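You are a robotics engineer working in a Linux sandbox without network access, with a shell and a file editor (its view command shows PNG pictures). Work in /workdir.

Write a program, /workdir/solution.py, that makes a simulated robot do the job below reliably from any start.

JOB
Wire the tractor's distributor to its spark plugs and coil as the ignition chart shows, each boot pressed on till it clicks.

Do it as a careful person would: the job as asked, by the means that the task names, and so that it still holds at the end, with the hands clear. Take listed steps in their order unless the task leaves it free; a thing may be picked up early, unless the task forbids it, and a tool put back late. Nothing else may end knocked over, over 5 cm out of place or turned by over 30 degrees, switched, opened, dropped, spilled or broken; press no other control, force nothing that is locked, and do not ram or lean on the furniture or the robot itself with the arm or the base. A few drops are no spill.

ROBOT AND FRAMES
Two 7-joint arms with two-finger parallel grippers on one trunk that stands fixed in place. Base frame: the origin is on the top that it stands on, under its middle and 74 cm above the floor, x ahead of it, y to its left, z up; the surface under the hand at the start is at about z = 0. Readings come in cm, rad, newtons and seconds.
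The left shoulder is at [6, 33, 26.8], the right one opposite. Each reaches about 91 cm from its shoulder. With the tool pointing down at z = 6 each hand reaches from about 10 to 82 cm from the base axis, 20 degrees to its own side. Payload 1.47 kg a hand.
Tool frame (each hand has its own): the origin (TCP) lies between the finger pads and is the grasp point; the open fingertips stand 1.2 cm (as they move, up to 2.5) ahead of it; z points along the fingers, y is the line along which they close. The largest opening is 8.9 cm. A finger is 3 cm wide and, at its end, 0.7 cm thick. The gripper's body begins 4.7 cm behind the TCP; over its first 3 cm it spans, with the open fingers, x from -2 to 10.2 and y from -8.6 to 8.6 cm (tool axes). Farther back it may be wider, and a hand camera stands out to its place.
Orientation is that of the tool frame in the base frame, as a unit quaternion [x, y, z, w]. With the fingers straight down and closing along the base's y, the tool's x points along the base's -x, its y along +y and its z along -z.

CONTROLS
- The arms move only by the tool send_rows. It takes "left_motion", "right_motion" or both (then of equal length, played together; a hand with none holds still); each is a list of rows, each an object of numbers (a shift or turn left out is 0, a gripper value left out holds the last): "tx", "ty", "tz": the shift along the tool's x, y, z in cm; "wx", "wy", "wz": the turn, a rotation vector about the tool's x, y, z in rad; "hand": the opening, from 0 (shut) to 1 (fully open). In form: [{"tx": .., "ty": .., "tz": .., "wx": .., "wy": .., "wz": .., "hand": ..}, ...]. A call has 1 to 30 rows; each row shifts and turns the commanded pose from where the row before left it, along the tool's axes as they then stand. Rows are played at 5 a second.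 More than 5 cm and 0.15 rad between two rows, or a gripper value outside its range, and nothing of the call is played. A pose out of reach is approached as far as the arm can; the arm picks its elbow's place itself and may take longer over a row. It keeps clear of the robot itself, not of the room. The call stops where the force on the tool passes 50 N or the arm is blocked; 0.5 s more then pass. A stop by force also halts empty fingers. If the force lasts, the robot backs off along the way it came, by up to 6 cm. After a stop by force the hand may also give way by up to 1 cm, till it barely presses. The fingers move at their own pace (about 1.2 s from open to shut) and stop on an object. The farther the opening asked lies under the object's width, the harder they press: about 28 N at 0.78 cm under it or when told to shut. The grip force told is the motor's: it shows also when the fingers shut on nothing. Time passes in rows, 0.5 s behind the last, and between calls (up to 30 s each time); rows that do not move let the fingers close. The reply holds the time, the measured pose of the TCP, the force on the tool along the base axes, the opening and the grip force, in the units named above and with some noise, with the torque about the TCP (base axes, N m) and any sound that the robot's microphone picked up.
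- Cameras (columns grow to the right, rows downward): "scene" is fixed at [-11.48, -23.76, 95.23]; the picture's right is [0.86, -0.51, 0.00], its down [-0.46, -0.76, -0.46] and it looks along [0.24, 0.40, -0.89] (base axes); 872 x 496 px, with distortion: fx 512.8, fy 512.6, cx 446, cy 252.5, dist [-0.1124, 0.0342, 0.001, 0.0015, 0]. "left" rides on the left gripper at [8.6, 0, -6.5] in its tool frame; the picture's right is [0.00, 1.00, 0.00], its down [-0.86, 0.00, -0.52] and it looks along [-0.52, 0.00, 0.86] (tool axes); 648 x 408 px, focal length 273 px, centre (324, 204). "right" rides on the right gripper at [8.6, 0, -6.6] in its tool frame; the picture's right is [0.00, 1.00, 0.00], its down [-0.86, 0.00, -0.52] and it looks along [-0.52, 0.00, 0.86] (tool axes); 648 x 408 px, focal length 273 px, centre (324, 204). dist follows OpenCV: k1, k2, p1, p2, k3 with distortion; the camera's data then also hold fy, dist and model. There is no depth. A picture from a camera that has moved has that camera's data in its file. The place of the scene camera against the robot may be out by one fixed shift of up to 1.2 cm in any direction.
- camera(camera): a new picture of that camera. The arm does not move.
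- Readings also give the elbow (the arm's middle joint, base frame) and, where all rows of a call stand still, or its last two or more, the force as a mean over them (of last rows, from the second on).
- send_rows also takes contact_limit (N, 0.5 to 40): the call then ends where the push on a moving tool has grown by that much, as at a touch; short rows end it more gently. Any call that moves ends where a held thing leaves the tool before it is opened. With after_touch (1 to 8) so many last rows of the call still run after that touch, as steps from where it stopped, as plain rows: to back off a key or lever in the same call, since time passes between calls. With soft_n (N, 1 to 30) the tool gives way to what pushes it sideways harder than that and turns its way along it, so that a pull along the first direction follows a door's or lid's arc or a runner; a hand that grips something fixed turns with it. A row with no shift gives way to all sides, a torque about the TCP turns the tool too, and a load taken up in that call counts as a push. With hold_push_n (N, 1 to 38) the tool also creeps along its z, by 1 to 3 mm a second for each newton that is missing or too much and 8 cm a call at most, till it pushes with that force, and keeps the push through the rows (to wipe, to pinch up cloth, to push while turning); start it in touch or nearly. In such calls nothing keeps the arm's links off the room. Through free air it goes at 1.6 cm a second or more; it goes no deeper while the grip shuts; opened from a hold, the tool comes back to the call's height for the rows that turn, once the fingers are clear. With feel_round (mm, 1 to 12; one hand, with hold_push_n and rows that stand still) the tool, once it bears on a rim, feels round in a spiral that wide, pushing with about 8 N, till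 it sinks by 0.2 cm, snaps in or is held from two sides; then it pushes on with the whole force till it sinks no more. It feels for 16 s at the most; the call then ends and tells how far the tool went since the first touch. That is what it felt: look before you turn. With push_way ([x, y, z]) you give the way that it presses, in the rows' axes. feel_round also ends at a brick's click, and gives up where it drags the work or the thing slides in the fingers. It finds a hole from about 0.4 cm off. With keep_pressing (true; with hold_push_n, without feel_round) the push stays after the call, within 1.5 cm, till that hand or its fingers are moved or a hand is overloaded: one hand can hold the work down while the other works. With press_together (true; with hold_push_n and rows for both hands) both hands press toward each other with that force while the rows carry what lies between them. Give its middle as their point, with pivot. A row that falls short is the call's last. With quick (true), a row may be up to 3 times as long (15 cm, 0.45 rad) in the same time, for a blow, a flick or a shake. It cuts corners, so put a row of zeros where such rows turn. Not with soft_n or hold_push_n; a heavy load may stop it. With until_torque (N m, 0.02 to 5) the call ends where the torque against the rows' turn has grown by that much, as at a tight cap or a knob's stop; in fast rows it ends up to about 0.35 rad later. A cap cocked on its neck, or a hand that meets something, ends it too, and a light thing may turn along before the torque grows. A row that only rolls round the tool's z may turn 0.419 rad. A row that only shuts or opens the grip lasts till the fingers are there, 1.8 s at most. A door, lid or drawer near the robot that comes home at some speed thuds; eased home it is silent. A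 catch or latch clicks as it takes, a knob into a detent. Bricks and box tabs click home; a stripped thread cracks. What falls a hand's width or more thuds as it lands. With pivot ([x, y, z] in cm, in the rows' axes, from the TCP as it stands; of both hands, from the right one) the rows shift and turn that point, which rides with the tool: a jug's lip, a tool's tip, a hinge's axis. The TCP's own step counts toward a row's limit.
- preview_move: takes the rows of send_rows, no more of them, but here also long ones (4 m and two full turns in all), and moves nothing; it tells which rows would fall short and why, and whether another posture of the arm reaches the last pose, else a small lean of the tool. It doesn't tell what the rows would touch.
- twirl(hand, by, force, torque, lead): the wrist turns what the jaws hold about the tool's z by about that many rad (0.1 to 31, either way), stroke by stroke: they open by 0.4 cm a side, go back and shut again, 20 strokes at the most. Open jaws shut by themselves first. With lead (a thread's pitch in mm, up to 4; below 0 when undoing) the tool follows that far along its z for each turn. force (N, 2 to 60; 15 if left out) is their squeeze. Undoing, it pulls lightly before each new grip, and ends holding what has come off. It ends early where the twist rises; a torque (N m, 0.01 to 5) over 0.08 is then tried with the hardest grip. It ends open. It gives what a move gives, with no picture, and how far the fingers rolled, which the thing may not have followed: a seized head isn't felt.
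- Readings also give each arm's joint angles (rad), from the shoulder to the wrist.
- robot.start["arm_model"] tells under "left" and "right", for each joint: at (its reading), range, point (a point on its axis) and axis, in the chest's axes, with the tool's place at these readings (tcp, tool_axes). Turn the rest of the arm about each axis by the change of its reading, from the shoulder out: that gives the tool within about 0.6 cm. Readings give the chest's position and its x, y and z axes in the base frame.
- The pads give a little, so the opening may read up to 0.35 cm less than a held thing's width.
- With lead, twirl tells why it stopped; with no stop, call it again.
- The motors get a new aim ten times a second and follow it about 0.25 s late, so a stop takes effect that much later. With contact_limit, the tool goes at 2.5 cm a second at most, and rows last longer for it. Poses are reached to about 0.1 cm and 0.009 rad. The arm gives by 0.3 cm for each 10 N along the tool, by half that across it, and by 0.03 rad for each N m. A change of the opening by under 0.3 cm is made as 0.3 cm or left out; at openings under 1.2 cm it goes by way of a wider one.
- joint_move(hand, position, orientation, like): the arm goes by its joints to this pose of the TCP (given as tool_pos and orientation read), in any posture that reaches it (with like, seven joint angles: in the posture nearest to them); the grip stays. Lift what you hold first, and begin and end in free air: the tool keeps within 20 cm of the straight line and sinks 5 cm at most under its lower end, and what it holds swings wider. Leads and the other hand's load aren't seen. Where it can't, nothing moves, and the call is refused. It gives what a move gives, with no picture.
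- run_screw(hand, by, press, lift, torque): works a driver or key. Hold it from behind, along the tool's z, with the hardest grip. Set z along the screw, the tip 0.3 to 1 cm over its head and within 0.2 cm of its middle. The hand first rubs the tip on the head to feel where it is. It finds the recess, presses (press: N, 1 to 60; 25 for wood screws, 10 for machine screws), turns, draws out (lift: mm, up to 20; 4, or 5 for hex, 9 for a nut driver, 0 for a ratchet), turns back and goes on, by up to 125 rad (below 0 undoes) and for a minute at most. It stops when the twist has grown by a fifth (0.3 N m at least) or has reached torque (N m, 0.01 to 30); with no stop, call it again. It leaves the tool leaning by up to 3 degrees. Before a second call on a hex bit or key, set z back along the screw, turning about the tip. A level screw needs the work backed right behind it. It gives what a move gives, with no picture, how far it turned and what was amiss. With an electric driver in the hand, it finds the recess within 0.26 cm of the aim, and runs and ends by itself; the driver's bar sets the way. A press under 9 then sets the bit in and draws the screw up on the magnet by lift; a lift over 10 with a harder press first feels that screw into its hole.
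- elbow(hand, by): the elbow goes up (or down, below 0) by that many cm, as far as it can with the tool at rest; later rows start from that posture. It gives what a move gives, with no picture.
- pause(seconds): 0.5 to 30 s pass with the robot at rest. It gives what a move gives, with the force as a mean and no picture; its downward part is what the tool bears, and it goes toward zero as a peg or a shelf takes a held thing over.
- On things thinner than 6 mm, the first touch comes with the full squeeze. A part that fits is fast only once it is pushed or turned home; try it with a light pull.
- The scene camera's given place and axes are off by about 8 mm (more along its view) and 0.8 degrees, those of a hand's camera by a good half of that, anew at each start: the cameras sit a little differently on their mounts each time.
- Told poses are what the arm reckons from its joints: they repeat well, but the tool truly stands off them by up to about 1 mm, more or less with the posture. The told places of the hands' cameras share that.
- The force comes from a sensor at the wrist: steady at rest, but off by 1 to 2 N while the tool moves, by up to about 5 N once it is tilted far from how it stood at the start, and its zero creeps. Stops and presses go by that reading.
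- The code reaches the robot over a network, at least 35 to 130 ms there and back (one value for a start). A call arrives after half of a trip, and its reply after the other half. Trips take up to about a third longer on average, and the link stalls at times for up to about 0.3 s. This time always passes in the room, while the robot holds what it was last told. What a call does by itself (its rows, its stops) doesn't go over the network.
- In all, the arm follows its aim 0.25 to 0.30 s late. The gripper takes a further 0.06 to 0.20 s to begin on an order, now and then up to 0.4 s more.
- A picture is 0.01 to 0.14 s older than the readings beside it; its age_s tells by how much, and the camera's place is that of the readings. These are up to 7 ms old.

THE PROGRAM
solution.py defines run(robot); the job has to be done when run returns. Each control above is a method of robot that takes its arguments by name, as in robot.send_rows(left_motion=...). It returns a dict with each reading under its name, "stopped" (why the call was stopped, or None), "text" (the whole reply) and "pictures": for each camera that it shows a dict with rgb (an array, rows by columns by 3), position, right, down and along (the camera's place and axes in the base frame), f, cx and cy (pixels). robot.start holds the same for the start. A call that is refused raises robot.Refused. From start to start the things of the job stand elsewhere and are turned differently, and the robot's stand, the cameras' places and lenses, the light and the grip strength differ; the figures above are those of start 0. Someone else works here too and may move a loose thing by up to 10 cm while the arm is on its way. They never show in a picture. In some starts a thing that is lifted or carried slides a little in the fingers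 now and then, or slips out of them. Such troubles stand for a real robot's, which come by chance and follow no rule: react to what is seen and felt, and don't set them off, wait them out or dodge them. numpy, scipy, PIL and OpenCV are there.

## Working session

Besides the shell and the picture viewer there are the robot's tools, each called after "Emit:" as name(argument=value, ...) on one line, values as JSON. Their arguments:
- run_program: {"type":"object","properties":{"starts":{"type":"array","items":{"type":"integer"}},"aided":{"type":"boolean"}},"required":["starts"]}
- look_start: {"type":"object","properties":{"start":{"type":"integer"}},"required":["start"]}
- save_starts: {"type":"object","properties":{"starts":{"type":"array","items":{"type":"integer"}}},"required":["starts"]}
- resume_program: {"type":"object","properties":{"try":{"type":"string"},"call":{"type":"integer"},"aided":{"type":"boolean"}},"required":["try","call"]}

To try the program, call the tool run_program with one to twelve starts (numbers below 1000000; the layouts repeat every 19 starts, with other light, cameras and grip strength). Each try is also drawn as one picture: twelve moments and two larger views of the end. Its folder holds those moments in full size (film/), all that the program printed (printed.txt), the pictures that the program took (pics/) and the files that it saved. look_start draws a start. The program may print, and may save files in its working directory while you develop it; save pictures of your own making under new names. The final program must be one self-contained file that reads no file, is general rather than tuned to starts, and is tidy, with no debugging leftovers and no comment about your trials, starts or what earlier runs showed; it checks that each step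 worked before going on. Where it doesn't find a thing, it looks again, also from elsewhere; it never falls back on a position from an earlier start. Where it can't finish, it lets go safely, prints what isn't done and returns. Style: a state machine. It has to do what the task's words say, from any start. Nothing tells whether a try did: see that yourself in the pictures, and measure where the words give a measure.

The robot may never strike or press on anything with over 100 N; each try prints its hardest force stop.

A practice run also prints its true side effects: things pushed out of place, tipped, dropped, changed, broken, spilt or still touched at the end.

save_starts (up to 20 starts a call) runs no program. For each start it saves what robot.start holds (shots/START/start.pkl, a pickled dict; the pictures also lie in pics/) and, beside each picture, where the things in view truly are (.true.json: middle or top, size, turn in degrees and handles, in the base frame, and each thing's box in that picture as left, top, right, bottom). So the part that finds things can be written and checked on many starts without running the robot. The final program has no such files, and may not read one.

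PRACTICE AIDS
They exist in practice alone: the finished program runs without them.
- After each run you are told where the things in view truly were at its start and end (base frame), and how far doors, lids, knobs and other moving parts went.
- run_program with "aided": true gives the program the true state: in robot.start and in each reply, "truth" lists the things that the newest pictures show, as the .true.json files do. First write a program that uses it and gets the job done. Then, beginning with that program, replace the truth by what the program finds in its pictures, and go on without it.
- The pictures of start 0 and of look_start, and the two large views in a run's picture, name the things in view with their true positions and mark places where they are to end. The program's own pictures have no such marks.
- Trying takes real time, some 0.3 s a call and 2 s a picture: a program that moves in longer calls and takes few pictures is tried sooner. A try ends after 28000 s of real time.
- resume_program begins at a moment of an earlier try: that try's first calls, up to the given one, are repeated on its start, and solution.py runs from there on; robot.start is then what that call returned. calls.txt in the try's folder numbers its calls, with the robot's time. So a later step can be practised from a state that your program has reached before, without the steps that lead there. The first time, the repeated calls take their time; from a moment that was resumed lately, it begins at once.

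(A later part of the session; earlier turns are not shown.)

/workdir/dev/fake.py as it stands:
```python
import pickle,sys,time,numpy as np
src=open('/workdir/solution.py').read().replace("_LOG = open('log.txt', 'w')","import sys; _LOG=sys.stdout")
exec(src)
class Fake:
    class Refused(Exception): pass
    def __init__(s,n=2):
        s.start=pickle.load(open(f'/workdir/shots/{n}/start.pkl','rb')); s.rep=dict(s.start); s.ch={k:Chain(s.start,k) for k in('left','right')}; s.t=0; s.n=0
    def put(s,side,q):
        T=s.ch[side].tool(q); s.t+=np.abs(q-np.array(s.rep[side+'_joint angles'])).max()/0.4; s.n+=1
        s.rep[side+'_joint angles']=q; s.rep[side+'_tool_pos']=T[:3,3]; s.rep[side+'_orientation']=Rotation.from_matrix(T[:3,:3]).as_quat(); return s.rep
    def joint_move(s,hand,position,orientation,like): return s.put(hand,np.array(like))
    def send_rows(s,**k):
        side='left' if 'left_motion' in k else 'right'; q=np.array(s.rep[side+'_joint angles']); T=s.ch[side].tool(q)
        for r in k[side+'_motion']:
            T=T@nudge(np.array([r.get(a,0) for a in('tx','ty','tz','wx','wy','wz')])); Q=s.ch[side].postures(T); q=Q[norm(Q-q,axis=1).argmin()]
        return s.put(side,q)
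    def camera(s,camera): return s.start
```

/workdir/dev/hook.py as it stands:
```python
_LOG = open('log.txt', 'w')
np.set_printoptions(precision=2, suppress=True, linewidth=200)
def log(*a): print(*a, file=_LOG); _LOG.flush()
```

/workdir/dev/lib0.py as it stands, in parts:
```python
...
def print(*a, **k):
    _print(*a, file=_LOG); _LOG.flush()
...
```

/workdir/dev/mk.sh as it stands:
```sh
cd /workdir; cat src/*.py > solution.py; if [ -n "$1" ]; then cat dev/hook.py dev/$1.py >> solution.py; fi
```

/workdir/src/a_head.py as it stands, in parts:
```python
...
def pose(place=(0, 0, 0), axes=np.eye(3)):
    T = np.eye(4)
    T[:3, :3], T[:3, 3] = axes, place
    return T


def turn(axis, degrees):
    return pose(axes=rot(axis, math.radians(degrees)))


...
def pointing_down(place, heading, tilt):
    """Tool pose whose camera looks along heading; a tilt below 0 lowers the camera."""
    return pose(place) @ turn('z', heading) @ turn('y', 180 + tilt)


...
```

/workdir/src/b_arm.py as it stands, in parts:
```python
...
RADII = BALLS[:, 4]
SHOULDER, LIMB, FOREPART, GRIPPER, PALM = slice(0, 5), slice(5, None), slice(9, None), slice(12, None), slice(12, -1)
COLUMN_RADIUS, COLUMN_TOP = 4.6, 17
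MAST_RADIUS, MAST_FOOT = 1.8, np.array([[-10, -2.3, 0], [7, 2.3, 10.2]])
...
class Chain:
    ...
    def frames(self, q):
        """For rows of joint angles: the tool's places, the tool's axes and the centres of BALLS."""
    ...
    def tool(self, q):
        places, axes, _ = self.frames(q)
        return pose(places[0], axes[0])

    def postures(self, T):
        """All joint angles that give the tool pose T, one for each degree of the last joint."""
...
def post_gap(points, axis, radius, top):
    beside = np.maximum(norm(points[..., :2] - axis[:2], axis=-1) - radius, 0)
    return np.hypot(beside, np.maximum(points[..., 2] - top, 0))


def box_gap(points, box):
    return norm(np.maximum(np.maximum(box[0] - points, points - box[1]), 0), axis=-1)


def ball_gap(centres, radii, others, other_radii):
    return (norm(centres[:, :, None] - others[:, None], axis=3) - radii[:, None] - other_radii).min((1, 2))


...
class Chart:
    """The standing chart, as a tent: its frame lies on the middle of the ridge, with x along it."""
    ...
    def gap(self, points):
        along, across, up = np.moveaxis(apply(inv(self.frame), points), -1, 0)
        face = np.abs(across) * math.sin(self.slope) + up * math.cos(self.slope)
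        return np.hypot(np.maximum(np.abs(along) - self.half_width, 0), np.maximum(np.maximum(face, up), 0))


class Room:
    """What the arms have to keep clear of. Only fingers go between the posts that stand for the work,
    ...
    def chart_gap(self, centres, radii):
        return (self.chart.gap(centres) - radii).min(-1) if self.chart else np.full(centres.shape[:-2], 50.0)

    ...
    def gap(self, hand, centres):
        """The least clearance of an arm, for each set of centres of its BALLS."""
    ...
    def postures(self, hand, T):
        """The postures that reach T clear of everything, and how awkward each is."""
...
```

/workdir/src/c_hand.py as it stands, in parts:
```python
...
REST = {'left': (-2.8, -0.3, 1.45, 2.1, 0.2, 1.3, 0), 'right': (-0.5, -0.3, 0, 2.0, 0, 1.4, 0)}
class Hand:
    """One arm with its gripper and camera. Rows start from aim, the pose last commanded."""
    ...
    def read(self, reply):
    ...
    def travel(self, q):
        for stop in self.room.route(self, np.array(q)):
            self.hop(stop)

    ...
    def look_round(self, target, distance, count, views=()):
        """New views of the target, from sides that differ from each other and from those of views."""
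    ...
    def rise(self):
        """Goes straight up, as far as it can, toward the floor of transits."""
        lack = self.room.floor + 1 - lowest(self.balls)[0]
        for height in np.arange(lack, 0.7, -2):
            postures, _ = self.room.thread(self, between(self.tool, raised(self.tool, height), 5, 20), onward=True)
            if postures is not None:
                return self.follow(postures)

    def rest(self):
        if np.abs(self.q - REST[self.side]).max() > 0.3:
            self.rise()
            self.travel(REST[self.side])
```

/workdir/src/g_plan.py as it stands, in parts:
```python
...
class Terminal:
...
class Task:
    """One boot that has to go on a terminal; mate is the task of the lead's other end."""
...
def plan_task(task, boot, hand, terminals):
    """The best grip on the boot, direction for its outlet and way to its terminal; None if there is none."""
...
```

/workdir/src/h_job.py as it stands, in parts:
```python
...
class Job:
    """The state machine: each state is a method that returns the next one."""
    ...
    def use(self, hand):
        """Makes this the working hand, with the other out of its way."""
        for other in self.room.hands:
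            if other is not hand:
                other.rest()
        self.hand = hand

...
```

```bash
cd /workdir && cut -c1-260 runs/025_start45/log.txt
```

```text
#0 t=0 survey 
#32 t=40 study 
      plug 4 [20.13  6.53  9.95]
      tower 4 [ 9.56 17.37  9.77]
      plug 3 [20.1  15.49  9.92]
      tower 3 [ 9.57 22.57  9.74]
      plug 2 [20.11 24.45  9.91]
      tower 2 [ 4.34 17.37  9.69]
      plug 1 [20.1  33.43  9.87]
      tower 1 [ 4.3  22.59  9.72]
      the coil [ 8.99  3.02 11.15]
      the centre tower [ 6.97 19.97  9.83]
     chart [55.34 32.47 25.  ] yaw -88 lean [0. 0.] 21.45
#51 t=68 choose 
#51 t=68 locate plug 4
   #54 REFUSED joint_move it found no way there; nothing moved
     find_boot 2 ('[  1.46 -10.05   0.75] yaw -0 lean [-1.  1.]', array([  1.93, -10.02,   2.66]), 'true', ([2.0, -10.0, 2.7], 0.0, 0))
#59 t=77 prepare plug 4
     plan right away tilt 0 lean 0 outlet -52 psi -0..-52 mid [19. -7. 16.]
#59 t=77 grasp plug 4
     find_boot 3 ('[  1.44 -10.01   0.7 ] yaw 0 lean [-1.  0.]', array([  1.93, -10.  ,   2.61]), 'true', ([2.0, -10.0, 2.7], 0.0, 0))
     held change [-0.03  0.01 -0.33] [ 0. -1. -0.] centre [ 1.87 -9.97  5.67] true ([1.9, -10.0, 5.7], -1.0, 0)
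#68 t=88 carry plug 4
     held change [-0.01  0.   -0.  ] [-0. -0.  0.] centre [20.41  6.01 13.97] true ([20.4, 6.0, 14.0], -52.0, 1)
#74 t=94 press plug 4
   #76 send_rows stopped stopped in row 13 (right hand): the force on the tool changed by as much as was asked; the commanded pose now lies on the row's line, as far along as the tool got heard None
   #83 send_rows stopped None heard snap
     force [-2.8 -8.5 21.6] mouth [0.07 0.08 0.03]
#83 t=104 release plug 4
#86 t=107 choose plug 4
#86 t=107 locate tower 4
     find_boot 2 ('[33.44 -9.98  0.89] yaw 179 lean [  6. -11.]', array([ 33.16, -10.35,   2.8 ]), 'true', ([33.2, -10.3, 2.9], 178.0, 14))
#91 t=112 prepare tower 4
     plan right toward tilt 0 lean 0 outlet -60 psi -1..120 mid [20.  6. 19.]
#91 t=112 grasp tower 4
     find_boot 3 ('[33.43 -9.94  0.92] yaw 180 lean [  6. -11.]', array([ 33.15, -10.31,   2.83]), 'true', ([33.2, -10.3, 2.9], 178.0, 14))
     held change [ 0.03 -0.   -0.11] [ 0.  0. -1.] centre [ 33.1  -10.33   5.75] true ([33.2, -10.3, 5.9], 178.0, 12)
#102 t=128 carry tower 4
     held change [ 0.04 -0.    0.02] [ 0.  1. -3.] centre [ 9.68 16.89 13.93] true ([9.7, 17.0, 14.1], -63.0, 1)
#110 t=136 press tower 4
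   #112 send_rows stopped stopped in row 13 (right hand): the force on the tool changed by as much as was asked; the commanded pose now lies on the row's line, as far along as the tool got heard None
   #120 send_rows stopped None heard snap
     force [ 4.8 -8.7 21.9] mouth [ 0.04  0.03 -0.05]
#120 t=146 release tower 4
#123 t=149 choose tower 4
#123 t=149 locate plug 3
     find_boot 2 ('[ 1.42 46.86  0.85] yaw -1 lean [0. 1.]', array([ 1.92, 46.89,  2.75]), 'true', ([2.0, 47.0, 2.7], 0.0, 0))
#131 t=162 prepare plug 3
     plan left away tilt 0 lean 0 outlet 67 psi -1..67 mid [25. 36. 16.]
#131 t=162 grasp plug 3
     find_boot 3 ('[ 1.41 46.96  0.88] yaw -1 lean [-1.  0.]', array([ 1.89, 46.97,  2.79]), 'true', ([2.0, 47.0, 2.7], 0.0, 0))
     held change [-0.01  0.   -0.19] [ 0. -0.  0.] centre [ 1.9  46.96  5.58] true ([2.0, 46.9, 5.6], 0.0, 0)
#141 t=177 carry plug 3
     held change [ 0.01 -0.    0.  ] [ 0.  0. -1.] centre [20.19 15.98 14.01] true ([20.2, 15.9, 14.1], 68.0, 1)
#147 t=186 press plug 3
   #149 send_rows stopped stopped in row 12 (left hand): the force on the tool changed by as much as was asked; the commanded pose now lies on the row's line, as far along as the tool got heard None
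   #156 send_rows stopped None heard snap
     force [-0.7  5.3 23.5] mouth [ 0.12 -0.02  0.03]
#156 t=195 release plug 3
#159 t=198 choose plug 3
#159 t=198 locate tower 3
     find_boot 2 ('[33.47 46.96  0.88] yaw -99 lean [-6.  4.]', array([33.2 , 46.59,  2.79]), 'true', ([33.3, 46.5, 2.8], -98.0, 7))
#164 t=204 prepare tower 3
     plan left away tilt 25 lean 0 outlet 75 psi -99..-285 mid [28. 27. 19.]
#164 t=204 grasp tower 3
     find_boot 3 ('[33.43 46.88  0.94] yaw -98 lean [-5.  5.]', array([33.19, 46.54,  2.86]), 'true', ([33.3, 46.5, 2.8], -98.0, 7))
     held change [ 0.02 -0.   -0.13] [-0. -2. -2.] centre [33.15 46.41  5.79] true ([33.3, 46.6, 5.8], -98.0, 7)
#174 t=222 carry tower 3
     held change [ 0.01  0.01 -0.01] [-0. -0. -2.] centre [ 9.65 23.19 13.95] true ([9.6, 23.0, 14.0], 76.0, 1)
#181 t=229 press tower 3
   #183 send_rows stopped stopped in row 11 (left hand): the force on the tool changed by as much as was asked; the commanded pose now lies on the row's line, as far along as the tool got heard None
   #190 send_rows stopped None heard snap
     force [ 2.5  9.4 22.4] mouth [0.09 0.14 0.04]
#190 t=238 release tower 3
#193 t=241 choose tower 3
#193 t=241 locate plug 2
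     find_boot 2 ('[ 1.37 52.9   0.9 ] yaw -1 lean [1. 1.]', array([ 1.89, 52.92,  2.79]), 'true', ([2.0, 53.0, 2.7], 0.0, 0))
#199 t=248 prepare plug 2
     plan left away tilt 0 lean 0 outlet 65 psi -1..65 mid [25. 41. 16.]
#199 t=248 grasp plug 2
     find_boot 3 ('[ 1.37 53.03  0.94] yaw -2 lean [ 1. -0.]', array([ 1.89, 53.  ,  2.83]), 'true', ([2.0, 53.0, 2.7], 0.0, 0))
     held change [ 0.01 -0.01 -0.18] [ 0. -2.  2.] centre [ 1.92 53.    5.67] true ([2.0, 52.9, 5.7], 0.0, 0)
#209 t=261 carry plug 2
     held change [ 0.01 -0.01 -0.  ] [ 0.  0. -0.] centre [20.23 25.   14.04] true ([20.3, 25.0, 14.1], 67.0, 1)
#215 t=269 press plug 2
   #217 send_rows stopped stopped in row 12 (left hand): the force on the tool changed by as much as was asked; the commanded pose now lies on the row's line, as far along as the tool got heard None
   #224 send_rows stopped None heard snap
     force [-2.2  2.9 25.2] mouth [0.12 0.01 0.1 ]
#224 t=278 release plug 2
#227 t=281 choose plug 2
#227 t=281 locate tower 2
     find_boot 2 ('[33.51 52.91  0.97] yaw -114 lean [-5. 11.]', array([33.15, 52.81,  2.9 ]), 'true', ([33.2, 52.8, 2.9], -113.0, 12))
#233 t=287 prepare tower 2
     plan left toward tilt 0 lean 0 outlet -45 psi 66..135 mid [23. 25. 19.]
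#233 t=287 grasp tower 2
     find_boot 3 ('[33.46 52.94  0.8 ] yaw -113 lean [-5. 11.]', array([33.09, 52.85,  2.73]), 'true', ([33.2, 52.8, 2.9], -113.0, 12))
     held change [ 0.02  0.01 -0.08] [0. 0. 0.] centre [33.03 52.88  5.7 ] true ([33.1, 52.8, 5.9], -112.0, 13)
#243 t=305 carry tower 2
     held change [0. 0. 0.] [ 0. -0.  3.] centre [ 4.57 17.02 13.94] true ([4.7, 16.9, 14.1], -45.0, 1)
#250 t=314 press tower 2
   #252 send_rows stopped stopped in row 12 (left hand): the force on the tool changed by as much as was asked; the commanded pose now lies on the row's line, as far along as the tool got heard None
   #259 send_rows stopped None heard snap
     force [ 1.1 15.3 27.5] mouth [0.08 0.07 0.02]
#259 t=324 release tower 2
#262 t=327 choose tower 2
#262 t=327 locate plug 1
     find_boot 2 ('[ 1.35 58.89  0.85] yaw -1 lean [0. 1.]', array([ 1.87, 58.91,  2.74]), 'true', ([2.0, 59.0, 2.7], 0.0, 0))
#268 t=336 prepare plug 1
     plan left away tilt 0 lean 0 outlet 63 psi -1..63 mid [21. 47. 16.]
#268 t=336 grasp plug 1
     find_boot 3 ('[ 1.37 59.01  0.91] yaw -1 lean [0. 0.]', array([ 1.88, 59.  ,  2.81]), 'true', ([2.0, 59.0, 2.7], 0.0, 0))
     held change [ 0.02 -0.   -0.15] [ 0. -2.  1.] centre [ 1.89 59.03  5.68] true ([2.0, 59.0, 5.7], 0.0, 0)
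#279 t=351 carry plug 1
     held change [ 0.02 -0.01 -0.01] [ 0.  0. -0.] centre [20.28 34.02 14.03] true ([20.3, 34.0, 14.1], 64.0, 1)
#284 t=357 press plug 1
   #286 send_rows stopped stopped in row 13 (left hand): the force on the tool changed by as much as was asked; the commanded pose now lies on the row's line, as far along as the tool got heard None
   #292 send_rows stopped None heard snap
     force [-1.7 -1.2 19.3] mouth [0.14 0.02 0.18]
#292 t=366 release plug 1
#295 t=369 choose plug 1
#295 t=369 locate tower 1
     find_boot 2 ('[33.51 58.9   1.  ] yaw -132 lean [-3. 12.]', array([33.1 , 58.92,  2.92]), 'true', ([33.1, 58.9, 2.9], -131.0, 13))
#300 t=373 prepare tower 1
     plan left away tilt 25 lean 0 outlet 46 psi -132..-314 mid [25. 32. 19.]
#300 t=373 grasp tower 1
     find_boot 3 ('[33.49 58.91  1.  ] yaw -131 lean [-3. 12.]', array([33.08, 58.94,  2.92]), 'true', ([33.1, 58.9, 2.9], -131.0, 13))
     held change [ 0.01  0.   -0.12] [-0. -2.  1.] centre [32.95 58.8   5.93] true ([33.1, 59.0, 5.9], -130.0, 13)
#310 t=387 carry tower 1
     held change [ 0.01 -0.   -0.  ] [ 0.  0. -2.] centre [ 4.63 23.03 13.93] true ([4.6, 22.9, 13.9], 47.0, 0)
#317 t=395 press tower 1
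   #319 send_rows stopped stopped in row 11 (left hand): the force on the tool changed by as much as was asked; the commanded pose now lies on the row's line, as far along as the tool got heard None
   #326 send_rows stopped None heard snap
     force [ 7.7  4.5 19.7] mouth [0.11 0.02 0.06]
#326 t=404 release tower 1
#329 t=408 choose tower 1
#329 t=408 locate the coil
     find_boot 2 ('[  1.46 -16.07   0.69] yaw -1 lean [0. 0.]', array([  1.97, -16.07,   2.58]), 'true', ([2.0, -16.0, 2.7], 0.0, 0))
#338 t=424 prepare the coil
     plan right toward tilt 0 lean 0 outlet -38 psi 179..142 mid [14. -5. 17.]
#338 t=424 grasp the coil
   #339 REFUSED joint_move it found no way there; nothing moved
   #340 REFUSED joint_move it found no way there; nothing moved
   #341 REFUSED joint_move it found no way there; nothing moved
Traceback (most recent call last):
  File "solution.py", line 1194, in run
    nxt = state()
  File "solution.py", line 1077, in grasp
    hand.travel(plan.approach[0])
    ~~~~~~~~~~~^^^^^^^^^^^^^^^^^^
  File "solution.py", line 384, in travel
    self.hop(stop)
    ~~~~~~~~^^^^^^
  File "solution.py", line 380, in hop
    self.move_freely(goal)
    ~~~~~~~~~~~~~~~~^^^^^^
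  File "solution.py", line 354, in move_freely
    raise Trouble(f'the {self.side} hand did not get where it was sent')
<run_path>.Trouble: the right hand did not get where it was sent
```

```bash
cd /workdir && for s in 43 40; do echo == $s; grep -v "^  File\|^    [~a-z]" runs/025_start$s/log.txt | tail -n +16 | cut -c1-240; done
```

```text
== 43
   #55 REFUSED joint_move it found no way there; nothing moved
     find_boot 2 ('[  1.68 -10.01   0.83] yaw 0 lean [0. 1.]', array([ 2.18, -9.98,  2.73]), 'true', ([2.0, -10.0, 2.7], 0.0, 0))
#58 t=83 prepare plug 4
     plan right away tilt 0 lean 0 outlet -51 psi 0..-51 mid [19. -7. 16.]
#58 t=83 grasp plug 4
     find_boot 3 ('[ 1.67 -9.99  0.88] yaw 0 lean [0. 0.]', array([ 2.17, -9.98,  2.78]), 'true', ([2.0, -10.0, 2.7], 0.0, 0))
     held change [-0.03  0.04  0.15] [ 0. -0. -0.] centre [  2.16 -10.08   5.94] true ([2.0, -10.1, 5.7], 0.0, 0)
#67 t=94 carry plug 4
     held change [-0.02  0.    0.01] [ 0. -1.  0.] centre [20.63  6.2  14.54] true ([20.5, 6.3, 14.3], -51.0, 1)
#73 t=99 press plug 4
   #75 send_rows stopped stopped in row 11 (right hand): the force on the tool changed by as much as was asked; the commanded pose now lies on the row's line, as far along as the tool got heard None
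   #82 send_rows stopped None heard snap
     force [ -0.2 -10.1  19. ] mouth [ 0.07 -0.05  0.21]
#82 t=108 release plug 4
#85 t=112 choose plug 4
#85 t=112 locate tower 4
     find_boot 2 ('[ 33.6  -10.     1.07] yaw 176 lean [  6. -12.]', array([ 33.31, -10.36,   2.98]), 'true', ([33.2, -10.3, 2.9], 175.0, 14))
#91 t=117 prepare tower 4
     plan right toward tilt 0 lean 0 outlet -75 psi -4..105 mid [16.  2. 19.]
#91 t=117 grasp tower 4
     find_boot 3 ('[33.59 -9.94  1.21] yaw 177 lean [  6. -12.]', array([ 33.31, -10.31,   3.12]), 'true', ([33.2, -10.3, 2.9], 175.0, 14))
     held change [-0.03 -0.03  0.01] [-0.  0. -3.] centre [ 33.36 -10.3    6.19] true ([33.2, -10.3, 6.0], 176.0, 14)
#103 t=137 carry tower 4
     held change [ 0.04 -0.    0.02] [-0.  2.  3.] centre [ 9.89 16.87 14.24] true ([9.8, 16.8, 14.0], -76.0, 1)
#111 t=145 press tower 4
   #113 send_rows stopped stopped in row 12 (right hand): the force on the tool changed by as much as was asked; the commanded pose now lies on the row's line, as far along as the tool got heard None
   #121 send_rows stopped None heard snap
     force [ 0.9 -6.4 22.6] mouth [-0.14  0.21  0.19]
#121 t=155 release tower 4
#124 t=159 choose tower 4
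#124 t=159 locate plug 3
     find_boot 2 ('[ 1.58 46.95  0.78] yaw -2 lean [0. 1.]', array([ 2.08, 46.98,  2.68]), 'true', ([2.0, 47.0, 2.7], 0.0, 0))
#132 t=170 prepare plug 3
     plan left away tilt 0 lean 0 outlet 67 psi -2..67 mid [25. 36. 16.]
#132 t=170 grasp plug 3
     find_boot 3 ('[ 1.58 47.02  0.83] yaw -1 lean [0. 0.]', array([ 2.09, 47.03,  2.73]), 'true', ([2.0, 47.0, 2.7], 0.0, 0))
     held change [-0.02  0.04  0.01] [ 0. -1.  0.] centre [ 2.12 47.01  5.8 ] true ([2.0, 47.0, 5.7], 0.0, 0)
#143 t=187 carry plug 3
   #146 REFUSED joint_move it found no way there; nothing moved
   #147 REFUSED joint_move it found no way there; nothing moved
   #148 REFUSED joint_move it found no way there; nothing moved
Traceback (most recent call last):
<run_path>.Trouble: a move of the left arm was refused

== 40
     chart [56.43 18.59 24.5 ] yaw -86 lean [0. 0.] 21.45
#54 t=73 choose 
#54 t=73 locate plug 4
     find_boot 2 ('[ 1.59 -9.89  0.64] yaw -0 lean [-1.  1.]', array([ 2.06, -9.86,  2.55]), 'true', ([2.0, -10.0, 2.7], 0.0, 0))
#62 t=86 prepare plug 4
     plan right away tilt 0 lean 0 outlet -52 psi -0..-52 mid [19. -7. 16.]
#62 t=86 grasp plug 4
     find_boot 3 ('[ 1.58 -9.89  0.74] yaw -0 lean [-1.  1.]', array([ 2.06, -9.87,  2.64]), 'true', ([2.0, -10.0, 2.7], 0.0, 0))
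     held change [-0.02  0.1  -0.45] [0. 3. 1.] centre [ 2.01 -9.84  5.65] true ([2.0, -9.9, 5.6], 0.0, 4)
#71 t=96 carry plug 4
     held change [-0.01  0.01  0.  ] [-0. -0.  0.] centre [20.46  6.32 13.81] true ([20.4, 6.2, 13.8], -51.0, 4)
#78 t=104 press plug 4
   #80 send_rows stopped stopped in row 12 (right hand): the force on the tool changed by as much as was asked; the commanded pose now lies on the row's line, as far along as the tool got heard None
   #86 send_rows stopped None heard snap
     force [ 0.6 -7.5 14.4] mouth [ 0.12 -0.07  0.18]
#86 t=112 release plug 4
#89 t=116 choose plug 4
#89 t=116 locate tower 4
     find_boot 2 ('[33.52 -9.87  0.94] yaw 177 lean [  4. -11.]', array([ 33.16, -10.21,   2.84]), 'true', ([33.1, -10.3, 2.8], 175.0, 13))
#94 t=121 prepare tower 4
     plan right toward tilt 0 lean 0 outlet -60 psi -3..120 mid [20.  6. 19.]
#94 t=121 grasp tower 4
     find_boot 3 ('[33.51 -9.78  1.  ] yaw 178 lean [  4. -12.]', array([ 33.15, -10.15,   2.89]), 'true', ([33.1, -10.3, 2.8], 175.0, 13))
     held change [-0.01 -0.08 -0.05] [-0.  1. -4.] centre [ 33.16 -10.08   5.86] true ([33.1, -10.2, 5.8], 176.0, 11)
#105 t=138 carry tower 4
     held change [ 0.04 -0.03  0.01] [0. 1. 1.] centre [ 9.8  17.12 14.14] true ([9.8, 17.0, 14.1], -62.0, 1)
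#112 t=145 press tower 4
   #114 send_rows stopped stopped in row 13 (right hand): the force on the tool changed by as much as was asked; the commanded pose now lies on the row's line, as far along as the tool got heard None
Traceback (most recent call last):
<run_path>.Trouble: no click
```

```bash
cd /workdir && sed -n '140,150p' runs/025_start43/calls.txt | cut -c1-420; echo; sed -n '334,344p' runs/025_start45/calls.txt | cut -c1-420; echo;  sed -n '112,126p' runs/025_start40/calls.txt | cut -c1-300; grep -c REFUSED runs/025_*/log.txt; grep REFUSED runs/025_*/log.txt | cut -c1-100
```

```text
140 185.7 s send_rows
141 186.9 s send_rows
142 186.9 s camera
143 188.1 s joint_move
144 189.5 s joint_move

334 419.7 s camera
335 422.4 s joint_move
336 423.8 s joint_move
337 423.8 s camera
338 427.0 s send_rows

112 149.6 s send_rows
113 150.3 s send_rows
114 151.1 s send_rows
115 151.9 s send_rows
116 152.7 s send_rows
117 153.5 s send_rows
118 154.3 s send_rows
119 155.1 s send_rows
120 155.9 s send_rows
121 156.7 s send_rows
runs/025_start40/log.txt:3
runs/025_start43/log.txt:4
runs/025_start45/log.txt:4
runs/025_start46/log.txt:3
runs/025_start40/log.txt:   #39 REFUSED joint_move it found no way there; nothing moved
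runs/025_start40/log.txt:   #40 REFUSED joint_move it found no way there; nothing moved
runs/025_start40/log.txt:   #41 REFUSED joint_move it found no way there; nothing moved
runs/025_start43/log.txt:   #55 REFUSED joint_move it found no way there; nothing moved
runs/025_start43/log.txt:   #146 REFUSED joint_move it found no way there; nothing moved
runs/025_start43/log.txt:   #147 REFUSED joint_move it found no way there; nothing moved
runs/025_start43/log.txt:   #148 REFUSED joint_move it found no way there; nothing moved
runs/025_start45/log.txt:   #54 REFUSED joint_move it found no way there; nothing moved
runs/025_start45/log.txt:   #339 REFUSED joint_move it found no way there; nothing moved
runs/025_start45/log.txt:   #340 REFUSED joint_move it found no way there; nothing moved
runs/025_start45/log.txt:   #341 REFUSED joint_move it found no way there; nothing moved
runs/025_start46/log.txt:   #140 REFUSED joint_move it found no way there; nothing moved
runs/025_start46/log.txt:   #141 REFUSED joint_move it found no way there; nothing moved
runs/025_start46/log.txt:   #142 REFUSED joint_move it found no way there; nothing moved
```

View /workdir/runs/025_start45/film.png

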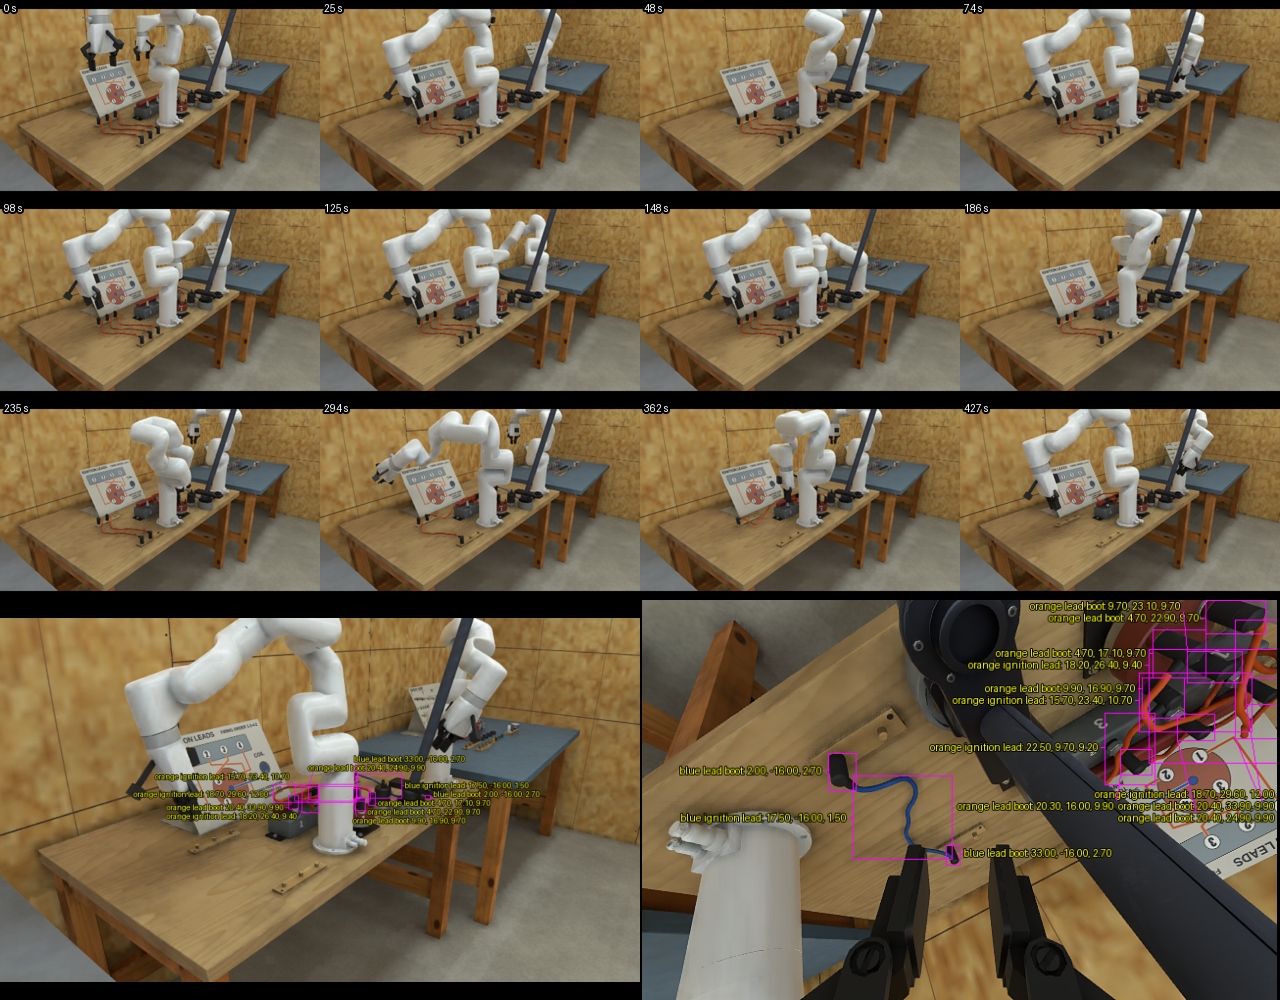

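```bash
cd /workdir && cat > /tmp/t11.py <<'E'
exec(open('/workdir/dev/fake.py').read())
import json,glob
# reconstruct from the last pictures: readings are not stored, so print the planner's P3 carry instead
def chart(x,y,yaw): return Chart(pose((x,y,13.3))@turn('z',yaw)@pose((0,5.7,14.2)),21.5,math.radians(60))
TI=dict(T1=(4.38,22.62,9.8),T3=(9.62,22.62,9.8),T4=(9.62,17.38,9.8),T2=(4.38,17.38,9.8),TC=(7,20,9.8),CO=(9,3,11.3),P1=(20.2,33.5,10.05),P2=(20.2,24.5,10.05),P3=(20.2,15.5,10.05),P4=(20.2,6.5,10.05))
ch=(49.2,10,-97)
f=Fake(2); job=Job(f); room=job.room; room.chart=chart(*ch); room.floor=16.3
T={k:Terminal(k,np.array(v)) for k,v in TI.items()}
room.posts=[(T[k].tip,7,9.5) for k in('P1','P2','P3','P4')]+[(T['TC'].tip,5,11.6),(T['CO'].tip,2.5,13.1)]
for y,a,b in((47,'P3','T3'),(53,'P2','T2'),(59,'P1','T1'),(-16,'CO','TC'),(-10,'P4','T4')):
    A,B=Task('o',np.array([1.5,y,2.7]),T[a]),Task('o',np.array([33.4,y,2.7]),T[b]); A.mate,B.mate=B,A
    boot=pose((1.5,y,0.8))
    job.use(room.hands[y<0]); h=job.hand; h.rise()
    h.look=lambda: type('V',(),dict(place=(h.tool@h.mount)[:3,3]))
    h.look_round(A.place,16,2); print(a,'from',h.q)
    p=plan_task(A,boot,h,list(T.values()))
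    for q in np.r_[p.approach,p.carry]:
        P,R,C=h.chain.frames(q); print('  ',q,P[0].round(0),room.gap(h,C).round(1), 'elbow',C[0,5].round(0))
print(h.chain.range.T)
E
python3 /tmp/t11.py
```

```text
P3 from [-1.74 -0.75 -0.45  2.75 -0.11  1.4   0.62]
     plan left away tilt 0 lean 0 outlet 67 psi 0..67 mid [25. 37. 16.]
   [-2.23 -0.53  0.23  2.73 -3.   -0.93 -2.12] [ 2. 47. 16.] [2.4] elbow [14. 26. 55.]
   [-2.29 -0.45  0.29  2.79 -2.97 -0.79 -2.16] [ 2. 47. 12.] [2.3] elbow [14. 28. 55.]
   [-2.37 -0.35  0.37  2.83 -2.93 -0.65 -2.19] [ 1. 47.  9.] [2.3] elbow [12. 31. 56.]
   [-2.33 -0.41  0.32  2.81 -2.95 -0.73 -2.17] [ 2. 47. 11.] [2.4] elbow [13. 29. 56.]
   [-1.59 -0.57  0.22  2.74 -3.   -0.96 -1.42] [10. 46. 16.] [0.9] elbow [ 8. 21. 54.]
   [-1.26 -0.5   0.32  2.69 -2.95 -0.94 -0.92] [17. 44. 16.] [1.7] elbow [ 5. 23. 55.]
   [-1.03 -0.44  0.41  2.63 -2.93 -0.93 -0.48] [22. 41. 16.] [1.4] elbow [ 4. 24. 55.]
   [-0.6  -0.37  0.32  2.59 -3.   -0.91  0.08] [25. 37. 16.] [0.6] elbow [ 2. 27. 56.]
   [-0.3  -0.35  0.32  2.58 -3.   -0.91  0.58] [25. 31. 16.] [1.8] elbow [ 1. 29. 56.]
   [-0.29 -0.4   0.58  2.57 -2.87 -0.93  1.  ] [24. 24. 16.] [3.3] elbow [-0. 27. 55.]
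   [-0.19 -0.39  0.85  2.5  -2.78 -0.94  1.58] [20. 16. 16.] [3.3] elbow [-2. 27. 55.]
   [-0.16 -0.38  0.83  2.5  -2.79 -0.94  1.6 ] [20. 16. 16.] [3.4] elbow [-1. 27. 55.]
P2 from [-1.41 -0.39 -0.27  2.53 -0.13  1.34 -0.03]
     plan left away tilt 0 lean 0 outlet 65 psi -0..65 mid [25. 41. 16.]
   [-0.49 -0.63 -0.92  2.61  2.57 -1.03 -0.99] [ 1. 53. 16.] [6.1] elbow [-8. 30. 53.]
   [-0.43 -0.58 -1.02  2.66  2.51 -0.91 -0.95] [ 2. 53. 12.] [6.4] elbow [-7. 31. 53.]
   [-0.32 -0.52 -1.17  2.71  2.44 -0.79 -0.9 ] [ 2. 53.  9.] [6.3] elbow [-7. 33. 54.]
   [-0.29 -0.68 -1.12  2.71  2.36 -0.94 -0.78] [ 2. 53. 11.] [6.4] elbow [-11.  33.  52.]
   [-0.06 -0.59 -0.88  2.59  2.61 -1.03 -0.25] [12. 53. 16.] [6.7] elbow [-7. 36. 53.]
   [ 0.22 -0.47 -0.89  2.53  2.71 -0.97  0.2 ] [19. 51. 16.] [4.] elbow [-3. 38. 55.]
   [ 0.44 -0.42 -0.87  2.51  2.75 -0.95  0.62] [23. 47. 16.] [3.5] elbow [-0. 40. 55.]
   [ 0.63 -0.46 -0.79  2.56  2.75 -0.96  1.07] [25. 41. 16.] [4.3] elbow [ 0. 41. 55.]
   [ 0.87 -0.54 -0.64  2.64  2.76 -0.98  1.58] [24. 34. 16.] [4.3] elbow [ 1. 43. 54.]
   [ 1.21 -0.52 -0.46  2.68  2.87 -0.96  2.1 ] [20. 25. 16.] [2.7] elbow [ 4. 43. 55.]
   [ 1.28 -0.54 -0.5   2.68  2.84 -0.97  2.16] [20. 24. 16.] [2.6] elbow [ 4. 44. 55.]
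P1 from [-1.68 -0.29 -0.33  2.46  0.12  1.25  0.58]
     plan left away tilt 0 lean 0 outlet 63 psi 0..63 mid [21. 47. 16.]
   [-0.15 -0.57 -1.24  2.41  2.51 -1.03 -0.97] [ 2. 59. 16.] [11.9] elbow [-8. 36. 53.]
   [-0.07 -0.53 -1.36  2.46  2.47 -0.92 -0.95] [ 2. 59. 12.] [12.2] elbow [-7. 37. 53.]
   [ 0.06 -0.51 -1.52  2.5   2.41 -0.82 -0.9 ] [ 2. 59.  9.] [11.3] elbow [-7. 39. 53.]
   [-0.01 -0.58 -1.41  2.49  2.39 -0.91 -0.86] [ 2. 59. 11.] [12.3] elbow [-9. 38. 52.]
   [ 0.01 -0.5  -1.14  2.43  2.6  -1.   -0.48] [ 9. 58. 16.] [11.] elbow [-5. 37. 54.]
   [ 0.1  -0.41 -1.04  2.44  2.71 -0.96 -0.11] [15. 56. 16.] [8.1] elbow [-2. 38. 55.]
   [ 0.13 -0.38 -0.89  2.48  2.78 -0.94  0.24] [19. 52. 16.] [4.5] elbow [-0. 37. 56.]
   [ 0.17 -0.41 -0.71  2.55  2.81 -0.94  0.6 ] [21. 47. 16.] [2.3] elbow [-1. 37. 55.]
   [ 0.28 -0.51 -0.53  2.65  2.84 -0.96  1.  ] [22. 41. 16.] [2.] elbow [-3. 37. 55.]
   [ 0.5  -0.59 -0.33  2.74  2.92 -0.98  1.44] [20. 34. 16.] [0.8] elbow [-4. 39. 54.]
   [ 0.57 -0.61 -0.37  2.75  2.89 -0.98  1.49] [20. 33. 16.] [0.7] elbow [-4. 41. 54.]
CO from [ 1.73 -0.62  0.4   2.69  0.04  1.34 -0.6 ]
     plan right toward tilt 0 lean 0 outlet -38 psi 180..142 mid [14. -5. 17.]
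   [ 1.33 -0.43  0.37  2.65 -2.95 -0.9  -1.6 ] [  1. -16.  16.] [2.7] elbow [  1. -40.  55.]
   [ 1.27 -0.36  0.44  2.7  -2.93 -0.78 -1.61] [  1. -16.  12.] [2.6] elbow [  1. -38.  56.]
   [ 1.13 -0.27  0.58  2.74 -2.9  -0.64 -1.65] [  1. -16.   9.] [2.9] elbow [  1. -35.  56.]
   [ 1.16 -0.33  0.53  2.72 -2.89 -0.72 -1.67] [  2. -16.  11.] [2.3] elbow [  0. -37.  56.]
   [ 0.62 -0.43  0.54  2.56 -2.88 -0.97 -2.02] [ 10. -14.  17.] [3.] elbow [ -3. -35.  55.]
   [ 0.1  -0.34  0.91  2.41 -2.82 -0.97 -2.02] [ 15. -10.  18.] [5.] elbow [ -2. -29.  55.]
   [-0.33 -0.28  1.43  2.23 -2.81 -0.98 -1.74] [14. -5. 17.] [5.] elbow [ -0. -25.  55.]
   [-0.84 -0.31  2.16  1.97 -2.84 -1.02 -1.3 ] [ 9.  3. 17.] [1.1] elbow [  0. -21.  54.]
   [-0.89 -0.29  2.23  1.97 -2.87 -1.01 -1.27] [ 9.  3. 18.] [1.3] elbow [  1. -21.  54.]
P4 from [ 1.55 -0.8  -0.31  2.84  0.13  1.17 -1.86]
     plan right away tilt 0 lean 0 outlet -51 psi -0..-51 mid [19. -7. 16.]
   [ 2.01 -0.83 -0.26  2.9  -0.22  1.07 -1.2 ] [  1. -10.  16.] [1.9] elbow [ 14. -49.  50.]
   [ 2.05 -0.77 -0.33  2.97 -0.29  0.93 -1.16] [  2. -10.  12.] [1.9] elbow [ 14. -47.  52.]
   [ 2.09 -0.65 -0.42  3.02 -0.36  0.76 -1.13] [  2. -10.   9.] [1.9] elbow [ 14. -44.  53.]
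   [ 2.05 -0.72 -0.34  3.   -0.3   0.86 -1.16] [  2. -10.  11.] [1.9] elbow [ 14. -46.  52.]
   [ 1.78 -0.97 -0.36  2.92 -0.32  1.17 -1.37] [  9. -11.  16.] [6.8] elbow [ 11. -53.  48.]
   [ 1.63 -0.85 -0.45  2.86 -0.37  1.11 -1.44] [ 15. -11.  16.] [6.7] elbow [  8. -52.  50.]
   [ 1.61 -0.63 -0.5   2.74 -0.34  1.   -1.37] [19. -7. 16.] [7.1] elbow [  8. -46.  53.]
   [ 1.69 -0.38 -0.54  2.57 -0.24  0.92 -1.2 ] [21. -2. 16.] [8.6] elbow [  9. -39.  56.]
   [ 1.8  -0.1  -0.56  2.33 -0.07  0.89 -0.97] [20.  7. 16.] [8.5] elbow [  7. -30.  56.]
   [ 1.94 -0.11 -0.7   2.33 -0.09  0.89 -0.95] [20.  6. 16.] [8.5] elbow [  8. -31.  56.]
[[-3.05 -2.02 -3.05 -0.05 -3.05 -1.66 -3.05]
 [ 3.05  2.06  3.05  3.16  3.05  3.11  3.05]]
```

```bash
cd /workdir && cat > dev/s3.py <<'E'
DEBUG=0
import pickle, time
def parts(room, hand, q):
    c = hand.chain.frames(q)[2]
    limb = c[:, LIMB]
    mast = (post_gap(limb, np.zeros(2), MAST_RADIUS, np.inf) - RADII[LIMB]).min(1)
    foot = (box_gap(limb, MAST_FOOT) - RADII[LIMB]).min(1)
    col = np.min([(post_gap(limb, h.chain.shoulder, COLUMN_RADIUS, COLUMN_TOP) - RADII[LIMB]).min(1) for h in room.hands], 0)
    own = ball_gap(c[:, FOREPART], RADII[FOREPART], c[:, SHOULDER], RADII[SHOULDER])
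    oth = np.min([ball_gap(limb, RADII[LIMB], o.balls, RADII) for o in room.hands if o is not hand], 0)
    return np.array([mast, foot, col, own, oth]).T
def run(robot):
    room = Room(); room.hands = left, right = [Hand(robot, s, room) for s in ('left', 'right')]
    ch = [t for t in robot.start['truth'] if 'chart' in t['name']][0]
    room.chart = Chart(pose(ch['centre']) @ turn('z', ch['yaw']) @ pose((0, 5.7, 14.2)), 22, math.radians(60))
    rec = []
    jm = robot.joint_move
    class R:
        Refused = robot.Refused
        def __getattr__(s, k): return getattr(robot, k)
        def joint_move(s, **a):
            h = left if a['hand'] == 'left' else right; o = right if h is left else left
            try: r = jm(**a)
            except robot.Refused as e:
                rec.append((h.side, h.q.copy(), np.array(a['like']), None, o.q.copy(), str(e))); raise
            rec.append((h.side, h.q.copy(), np.array(a['like']), np.array(r[h.side + '_joint angles']), o.q.copy(), r['stopped'])); return r
    left.robot = right.robot = R()
    for h in room.hands: h.rise()
    room.floor = 15
    rng = np.random.default_rng(int(ch['centre'][0] * 10))
    for h, o in ((right, left), (left, right)):
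        try: o.rest()
        except Trouble as e: log('rest', e)
        n = 0
        while n < 45:
            p = np.array([rng.uniform(-5, 28), rng.uniform(-20, 28) if h is right else rng.uniform(12, 58), rng.uniform(17, 26)])
            Q = h.chain.postures(pointing_down(p, rng.uniform(0, 360), rng.uniform(-25, 20)))
            if not len(Q): continue
            C = h.chain.frames(Q)[2]
            g = parts(room, h, Q).min(1)
            ok = (g > 1.2) & (g < 4.5) & (room.chart_gap(C, RADII) > 3) & (C[:, 5, 2] > 45) & (room.gap(h, C) > 0.1)
            if not ok.any(): continue
            q = Q[rng.choice(np.nonzero(ok)[0])]
            if norm(q - h.q) > 3.5 and rng.uniform() < 0.9: continue
            n += 1
            try: h.travel(q)
            except Trouble as e:
                log(h.side, 'trouble', e)
                try: h.travel(REST[h.side])
                except Trouble as e: log('stuck', e)
        pickle.dump(rec, open('rec.pkl', 'wb'))
    print(len(rec), sum(r[3] is None for r in rec))
E
sh dev/mk.sh s3
```

```text
(no output)
```

Emit:
run_program(starts=[2,4,9], aided=true)

```text
start 2: the program ran to its end; ended at 634 s after 335 calls; force stops 0; side effects: none; picture: runs/026_start2/film.png
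truly, at the start (base frame, cm): orange ignition lead middle [17.5, 59.0, 1.5]; orange lead boot middle [2.0, 59.0, 2.7], turned 0.0 degrees; orange lead boot middle [33.0, 59.0, 2.7], turned 180.0 degrees; orange ignition lead middle [17.5, 53.0, 1.5]; orange lead boot middle [2.0, 53.0, 2.7], turned 0.0 degrees; orange lead boot middle [33.0, 53.0, 2.7], turned 180.0 degrees; orange ignition lead middle [17.5, 47.0, 1.5]; orange lead boot middle [2.0, 47.0, 2.7], turned 0.0 degrees; orange lead boot middle [33.0, 47.0, 2.7], turned 180.0 degrees; orange ignition lead middle [17.5, -10.0, 1.5]; orange lead boot middle [2.0, -10.0, 2.7], turned 0.0 degrees; orange lead boot middle [33.0, -10.0, 2.7], turned -180.0 degrees; blue ignition lead middle [17.5, -16.0, 1.5]; blue lead boot middle [2.0, -16.0, 2.7], turned 0.0 degrees; blue lead boot middle [33.0, -16.0, 2.7], turned -180.0 degrees; ignition chart middle [52.4, 18.1, 13.3], turned -86.0 degrees
truly, at the end (base frame, cm): orange ignition lead middle [17.5, 59.0, 1.5]; orange lead boot middle [2.0, 59.0, 2.7], turned 0.0 degrees; orange lead boot middle [33.0, 59.0, 2.7], turned 180.0 degrees; orange ignition lead middle [17.5, 53.0, 1.5]; orange lead boot middle [2.0, 53.0, 2.7], turned 0.0 degrees; orange lead boot middle [33.0, 53.0, 2.7], turned 180.0 degrees; orange ignition lead middle [17.5, 47.0, 1.5]; orange lead boot middle [2.0, 47.0, 2.7], turned 0.0 degrees; orange lead boot middle [33.0, 47.0, 2.7], turned 180.0 degrees; orange ignition lead middle [17.5, -10.0, 1.5]; orange lead boot middle [2.0, -10.0, 2.7], turned 0.0 degrees; orange lead boot middle [33.0, -10.0, 2.7], turned -180.0 degrees; blue ignition lead middle [17.5, -16.0, 1.5]; blue lead boot middle [2.0, -16.0, 2.7], turned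 0.0 degrees; blue lead boot middle [33.0, -16.0, 2.7], turned -180.0 degrees; ignition chart middle [52.4, 18.1, 13.3], turned -86.0 degrees
325 60

start 4: the program ran to its end; ended at 556 s after 291 calls; force stops 0; side effects: none; picture: runs/026_start4/film.png
truly, at the start (base frame, cm): orange ignition lead middle [17.5, 59.0, 1.5]; orange lead boot middle [2.0, 59.0, 2.7], turned 0.0 degrees; orange lead boot middle [33.0, 59.0, 2.7], turned 180.0 degrees; orange ignition lead middle [17.5, 53.0, 1.5]; orange lead boot middle [2.0, 53.0, 2.7], turned 0.0 degrees; orange lead boot middle [33.0, 53.0, 2.7], turned 180.0 degrees; orange ignition lead middle [17.5, 47.0, 1.5]; orange lead boot middle [2.0, 47.0, 2.7], turned 0.0 degrees; orange lead boot middle [33.0, 47.0, 2.7], turned 180.0 degrees; orange ignition lead middle [17.5, -10.0, 1.5]; orange lead boot middle [2.0, -10.0, 2.7], turned 0.0 degrees; orange lead boot middle [33.0, -10.0, 2.7], turned -180.0 degrees; blue ignition lead middle [17.5, -16.0, 1.5]; blue lead boot middle [2.0, -16.0, 2.7], turned 0.0 degrees; blue lead boot middle [33.0, -16.0, 2.7], turned -180.0 degrees; ignition chart middle [53.7, 10.2, 13.3], turned -103.0 degrees
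truly, at the end (base frame, cm): orange ignition lead middle [17.5, 59.0, 1.5]; orange lead boot middle [2.0, 59.0, 2.7], turned 0.0 degrees; orange lead boot middle [33.0, 59.0, 2.7], turned 180.0 degrees; orange ignition lead middle [17.5, 53.0, 1.5]; orange lead boot middle [2.0, 53.0, 2.7], turned 0.0 degrees; orange lead boot middle [33.0, 53.0, 2.7], turned 180.0 degrees; orange ignition lead middle [17.5, 47.0, 1.5]; orange lead boot middle [2.0, 47.0, 2.7], turned 0.0 degrees; orange lead boot middle [33.0, 47.0, 2.7], turned 180.0 degrees; orange ignition lead middle [17.5, -10.0, 1.5]; orange lead boot middle [2.0, -10.0, 2.7], turned 0.0 degrees; orange lead boot middle [33.0, -10.0, 2.7], turned -180.0 degrees; blue ignition lead middle [17.5, -16.0, 1.5]; blue lead boot middle [2.0, -16.0, 2.7], turned 0.0 degrees; blue lead boot middle [33.0, -16.0, 2.7], turned -180.0 degrees
280 45

start 9: the program ran to its end; ended at 755 s after 377 calls; force stops 2, the hardest at 63 N; side effects: none; picture: runs/026_start9/film.png
truly, at the start (base frame, cm): orange ignition lead middle [17.5, 59.0, 1.5]; orange lead boot middle [2.0, 59.0, 2.7], turned 0.0 degrees; orange lead boot middle [33.0, 59.0, 2.7], turned 180.0 degrees; orange ignition lead middle [17.5, 53.0, 1.5]; orange lead boot middle [2.0, 53.0, 2.7], turned 0.0 degrees; orange lead boot middle [33.0, 53.0, 2.7], turned 180.0 degrees; orange ignition lead middle [17.5, 47.0, 1.5]; orange lead boot middle [2.0, 47.0, 2.7], turned 0.0 degrees; orange ignition lead middle [17.5, -10.0, 1.5]; orange lead boot middle [2.0, -10.0, 2.7], turned 0.0 degrees; orange lead boot middle [33.0, -10.0, 2.7], turned -180.0 degrees; blue ignition lead middle [17.5, -16.0, 1.5]; blue lead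 boot middle [2.0, -16.0, 2.7], turned 0.0 degrees; blue lead boot middle [33.0, -16.0, 2.7], turned -180.0 degrees; ignition chart middle [52.2, 21.7, 13.3], turned -106.0 degrees
truly, at the end (base frame, cm): orange ignition lead middle [17.5, 59.0, 1.5]; orange lead boot middle [2.0, 59.0, 2.7], turned 0.0 degrees; orange lead boot middle [33.0, 59.0, 2.7], turned 180.0 degrees; orange ignition lead middle [17.5, 53.0, 1.5]; orange lead boot middle [2.0, 53.0, 2.7], turned 0.0 degrees; orange lead boot middle [33.0, 53.0, 2.7], turned 180.0 degrees; orange ignition lead middle [17.5, 47.0, 1.5]; orange lead boot middle [2.0, 47.0, 2.7], turned 0.0 degrees; orange ignition lead middle [17.5, -10.0, 1.5]; orange lead boot middle [2.0, -10.0, 2.7], turned 0.0 degrees; orange lead boot middle [33.0, -10.0, 2.7], turned -180.0 degrees; blue ignition lead middle [17.5, -16.0, 1.5]; blue lead boot middle [2.0, -16.0, 2.7], turned 0.0 degrees; blue lead boot middle [33.0, -16.0, 2.7], turned -180.0 degrees; ignition chart middle [52.2, 21.7, 13.3], turned -106.0 degrees
363 57
```

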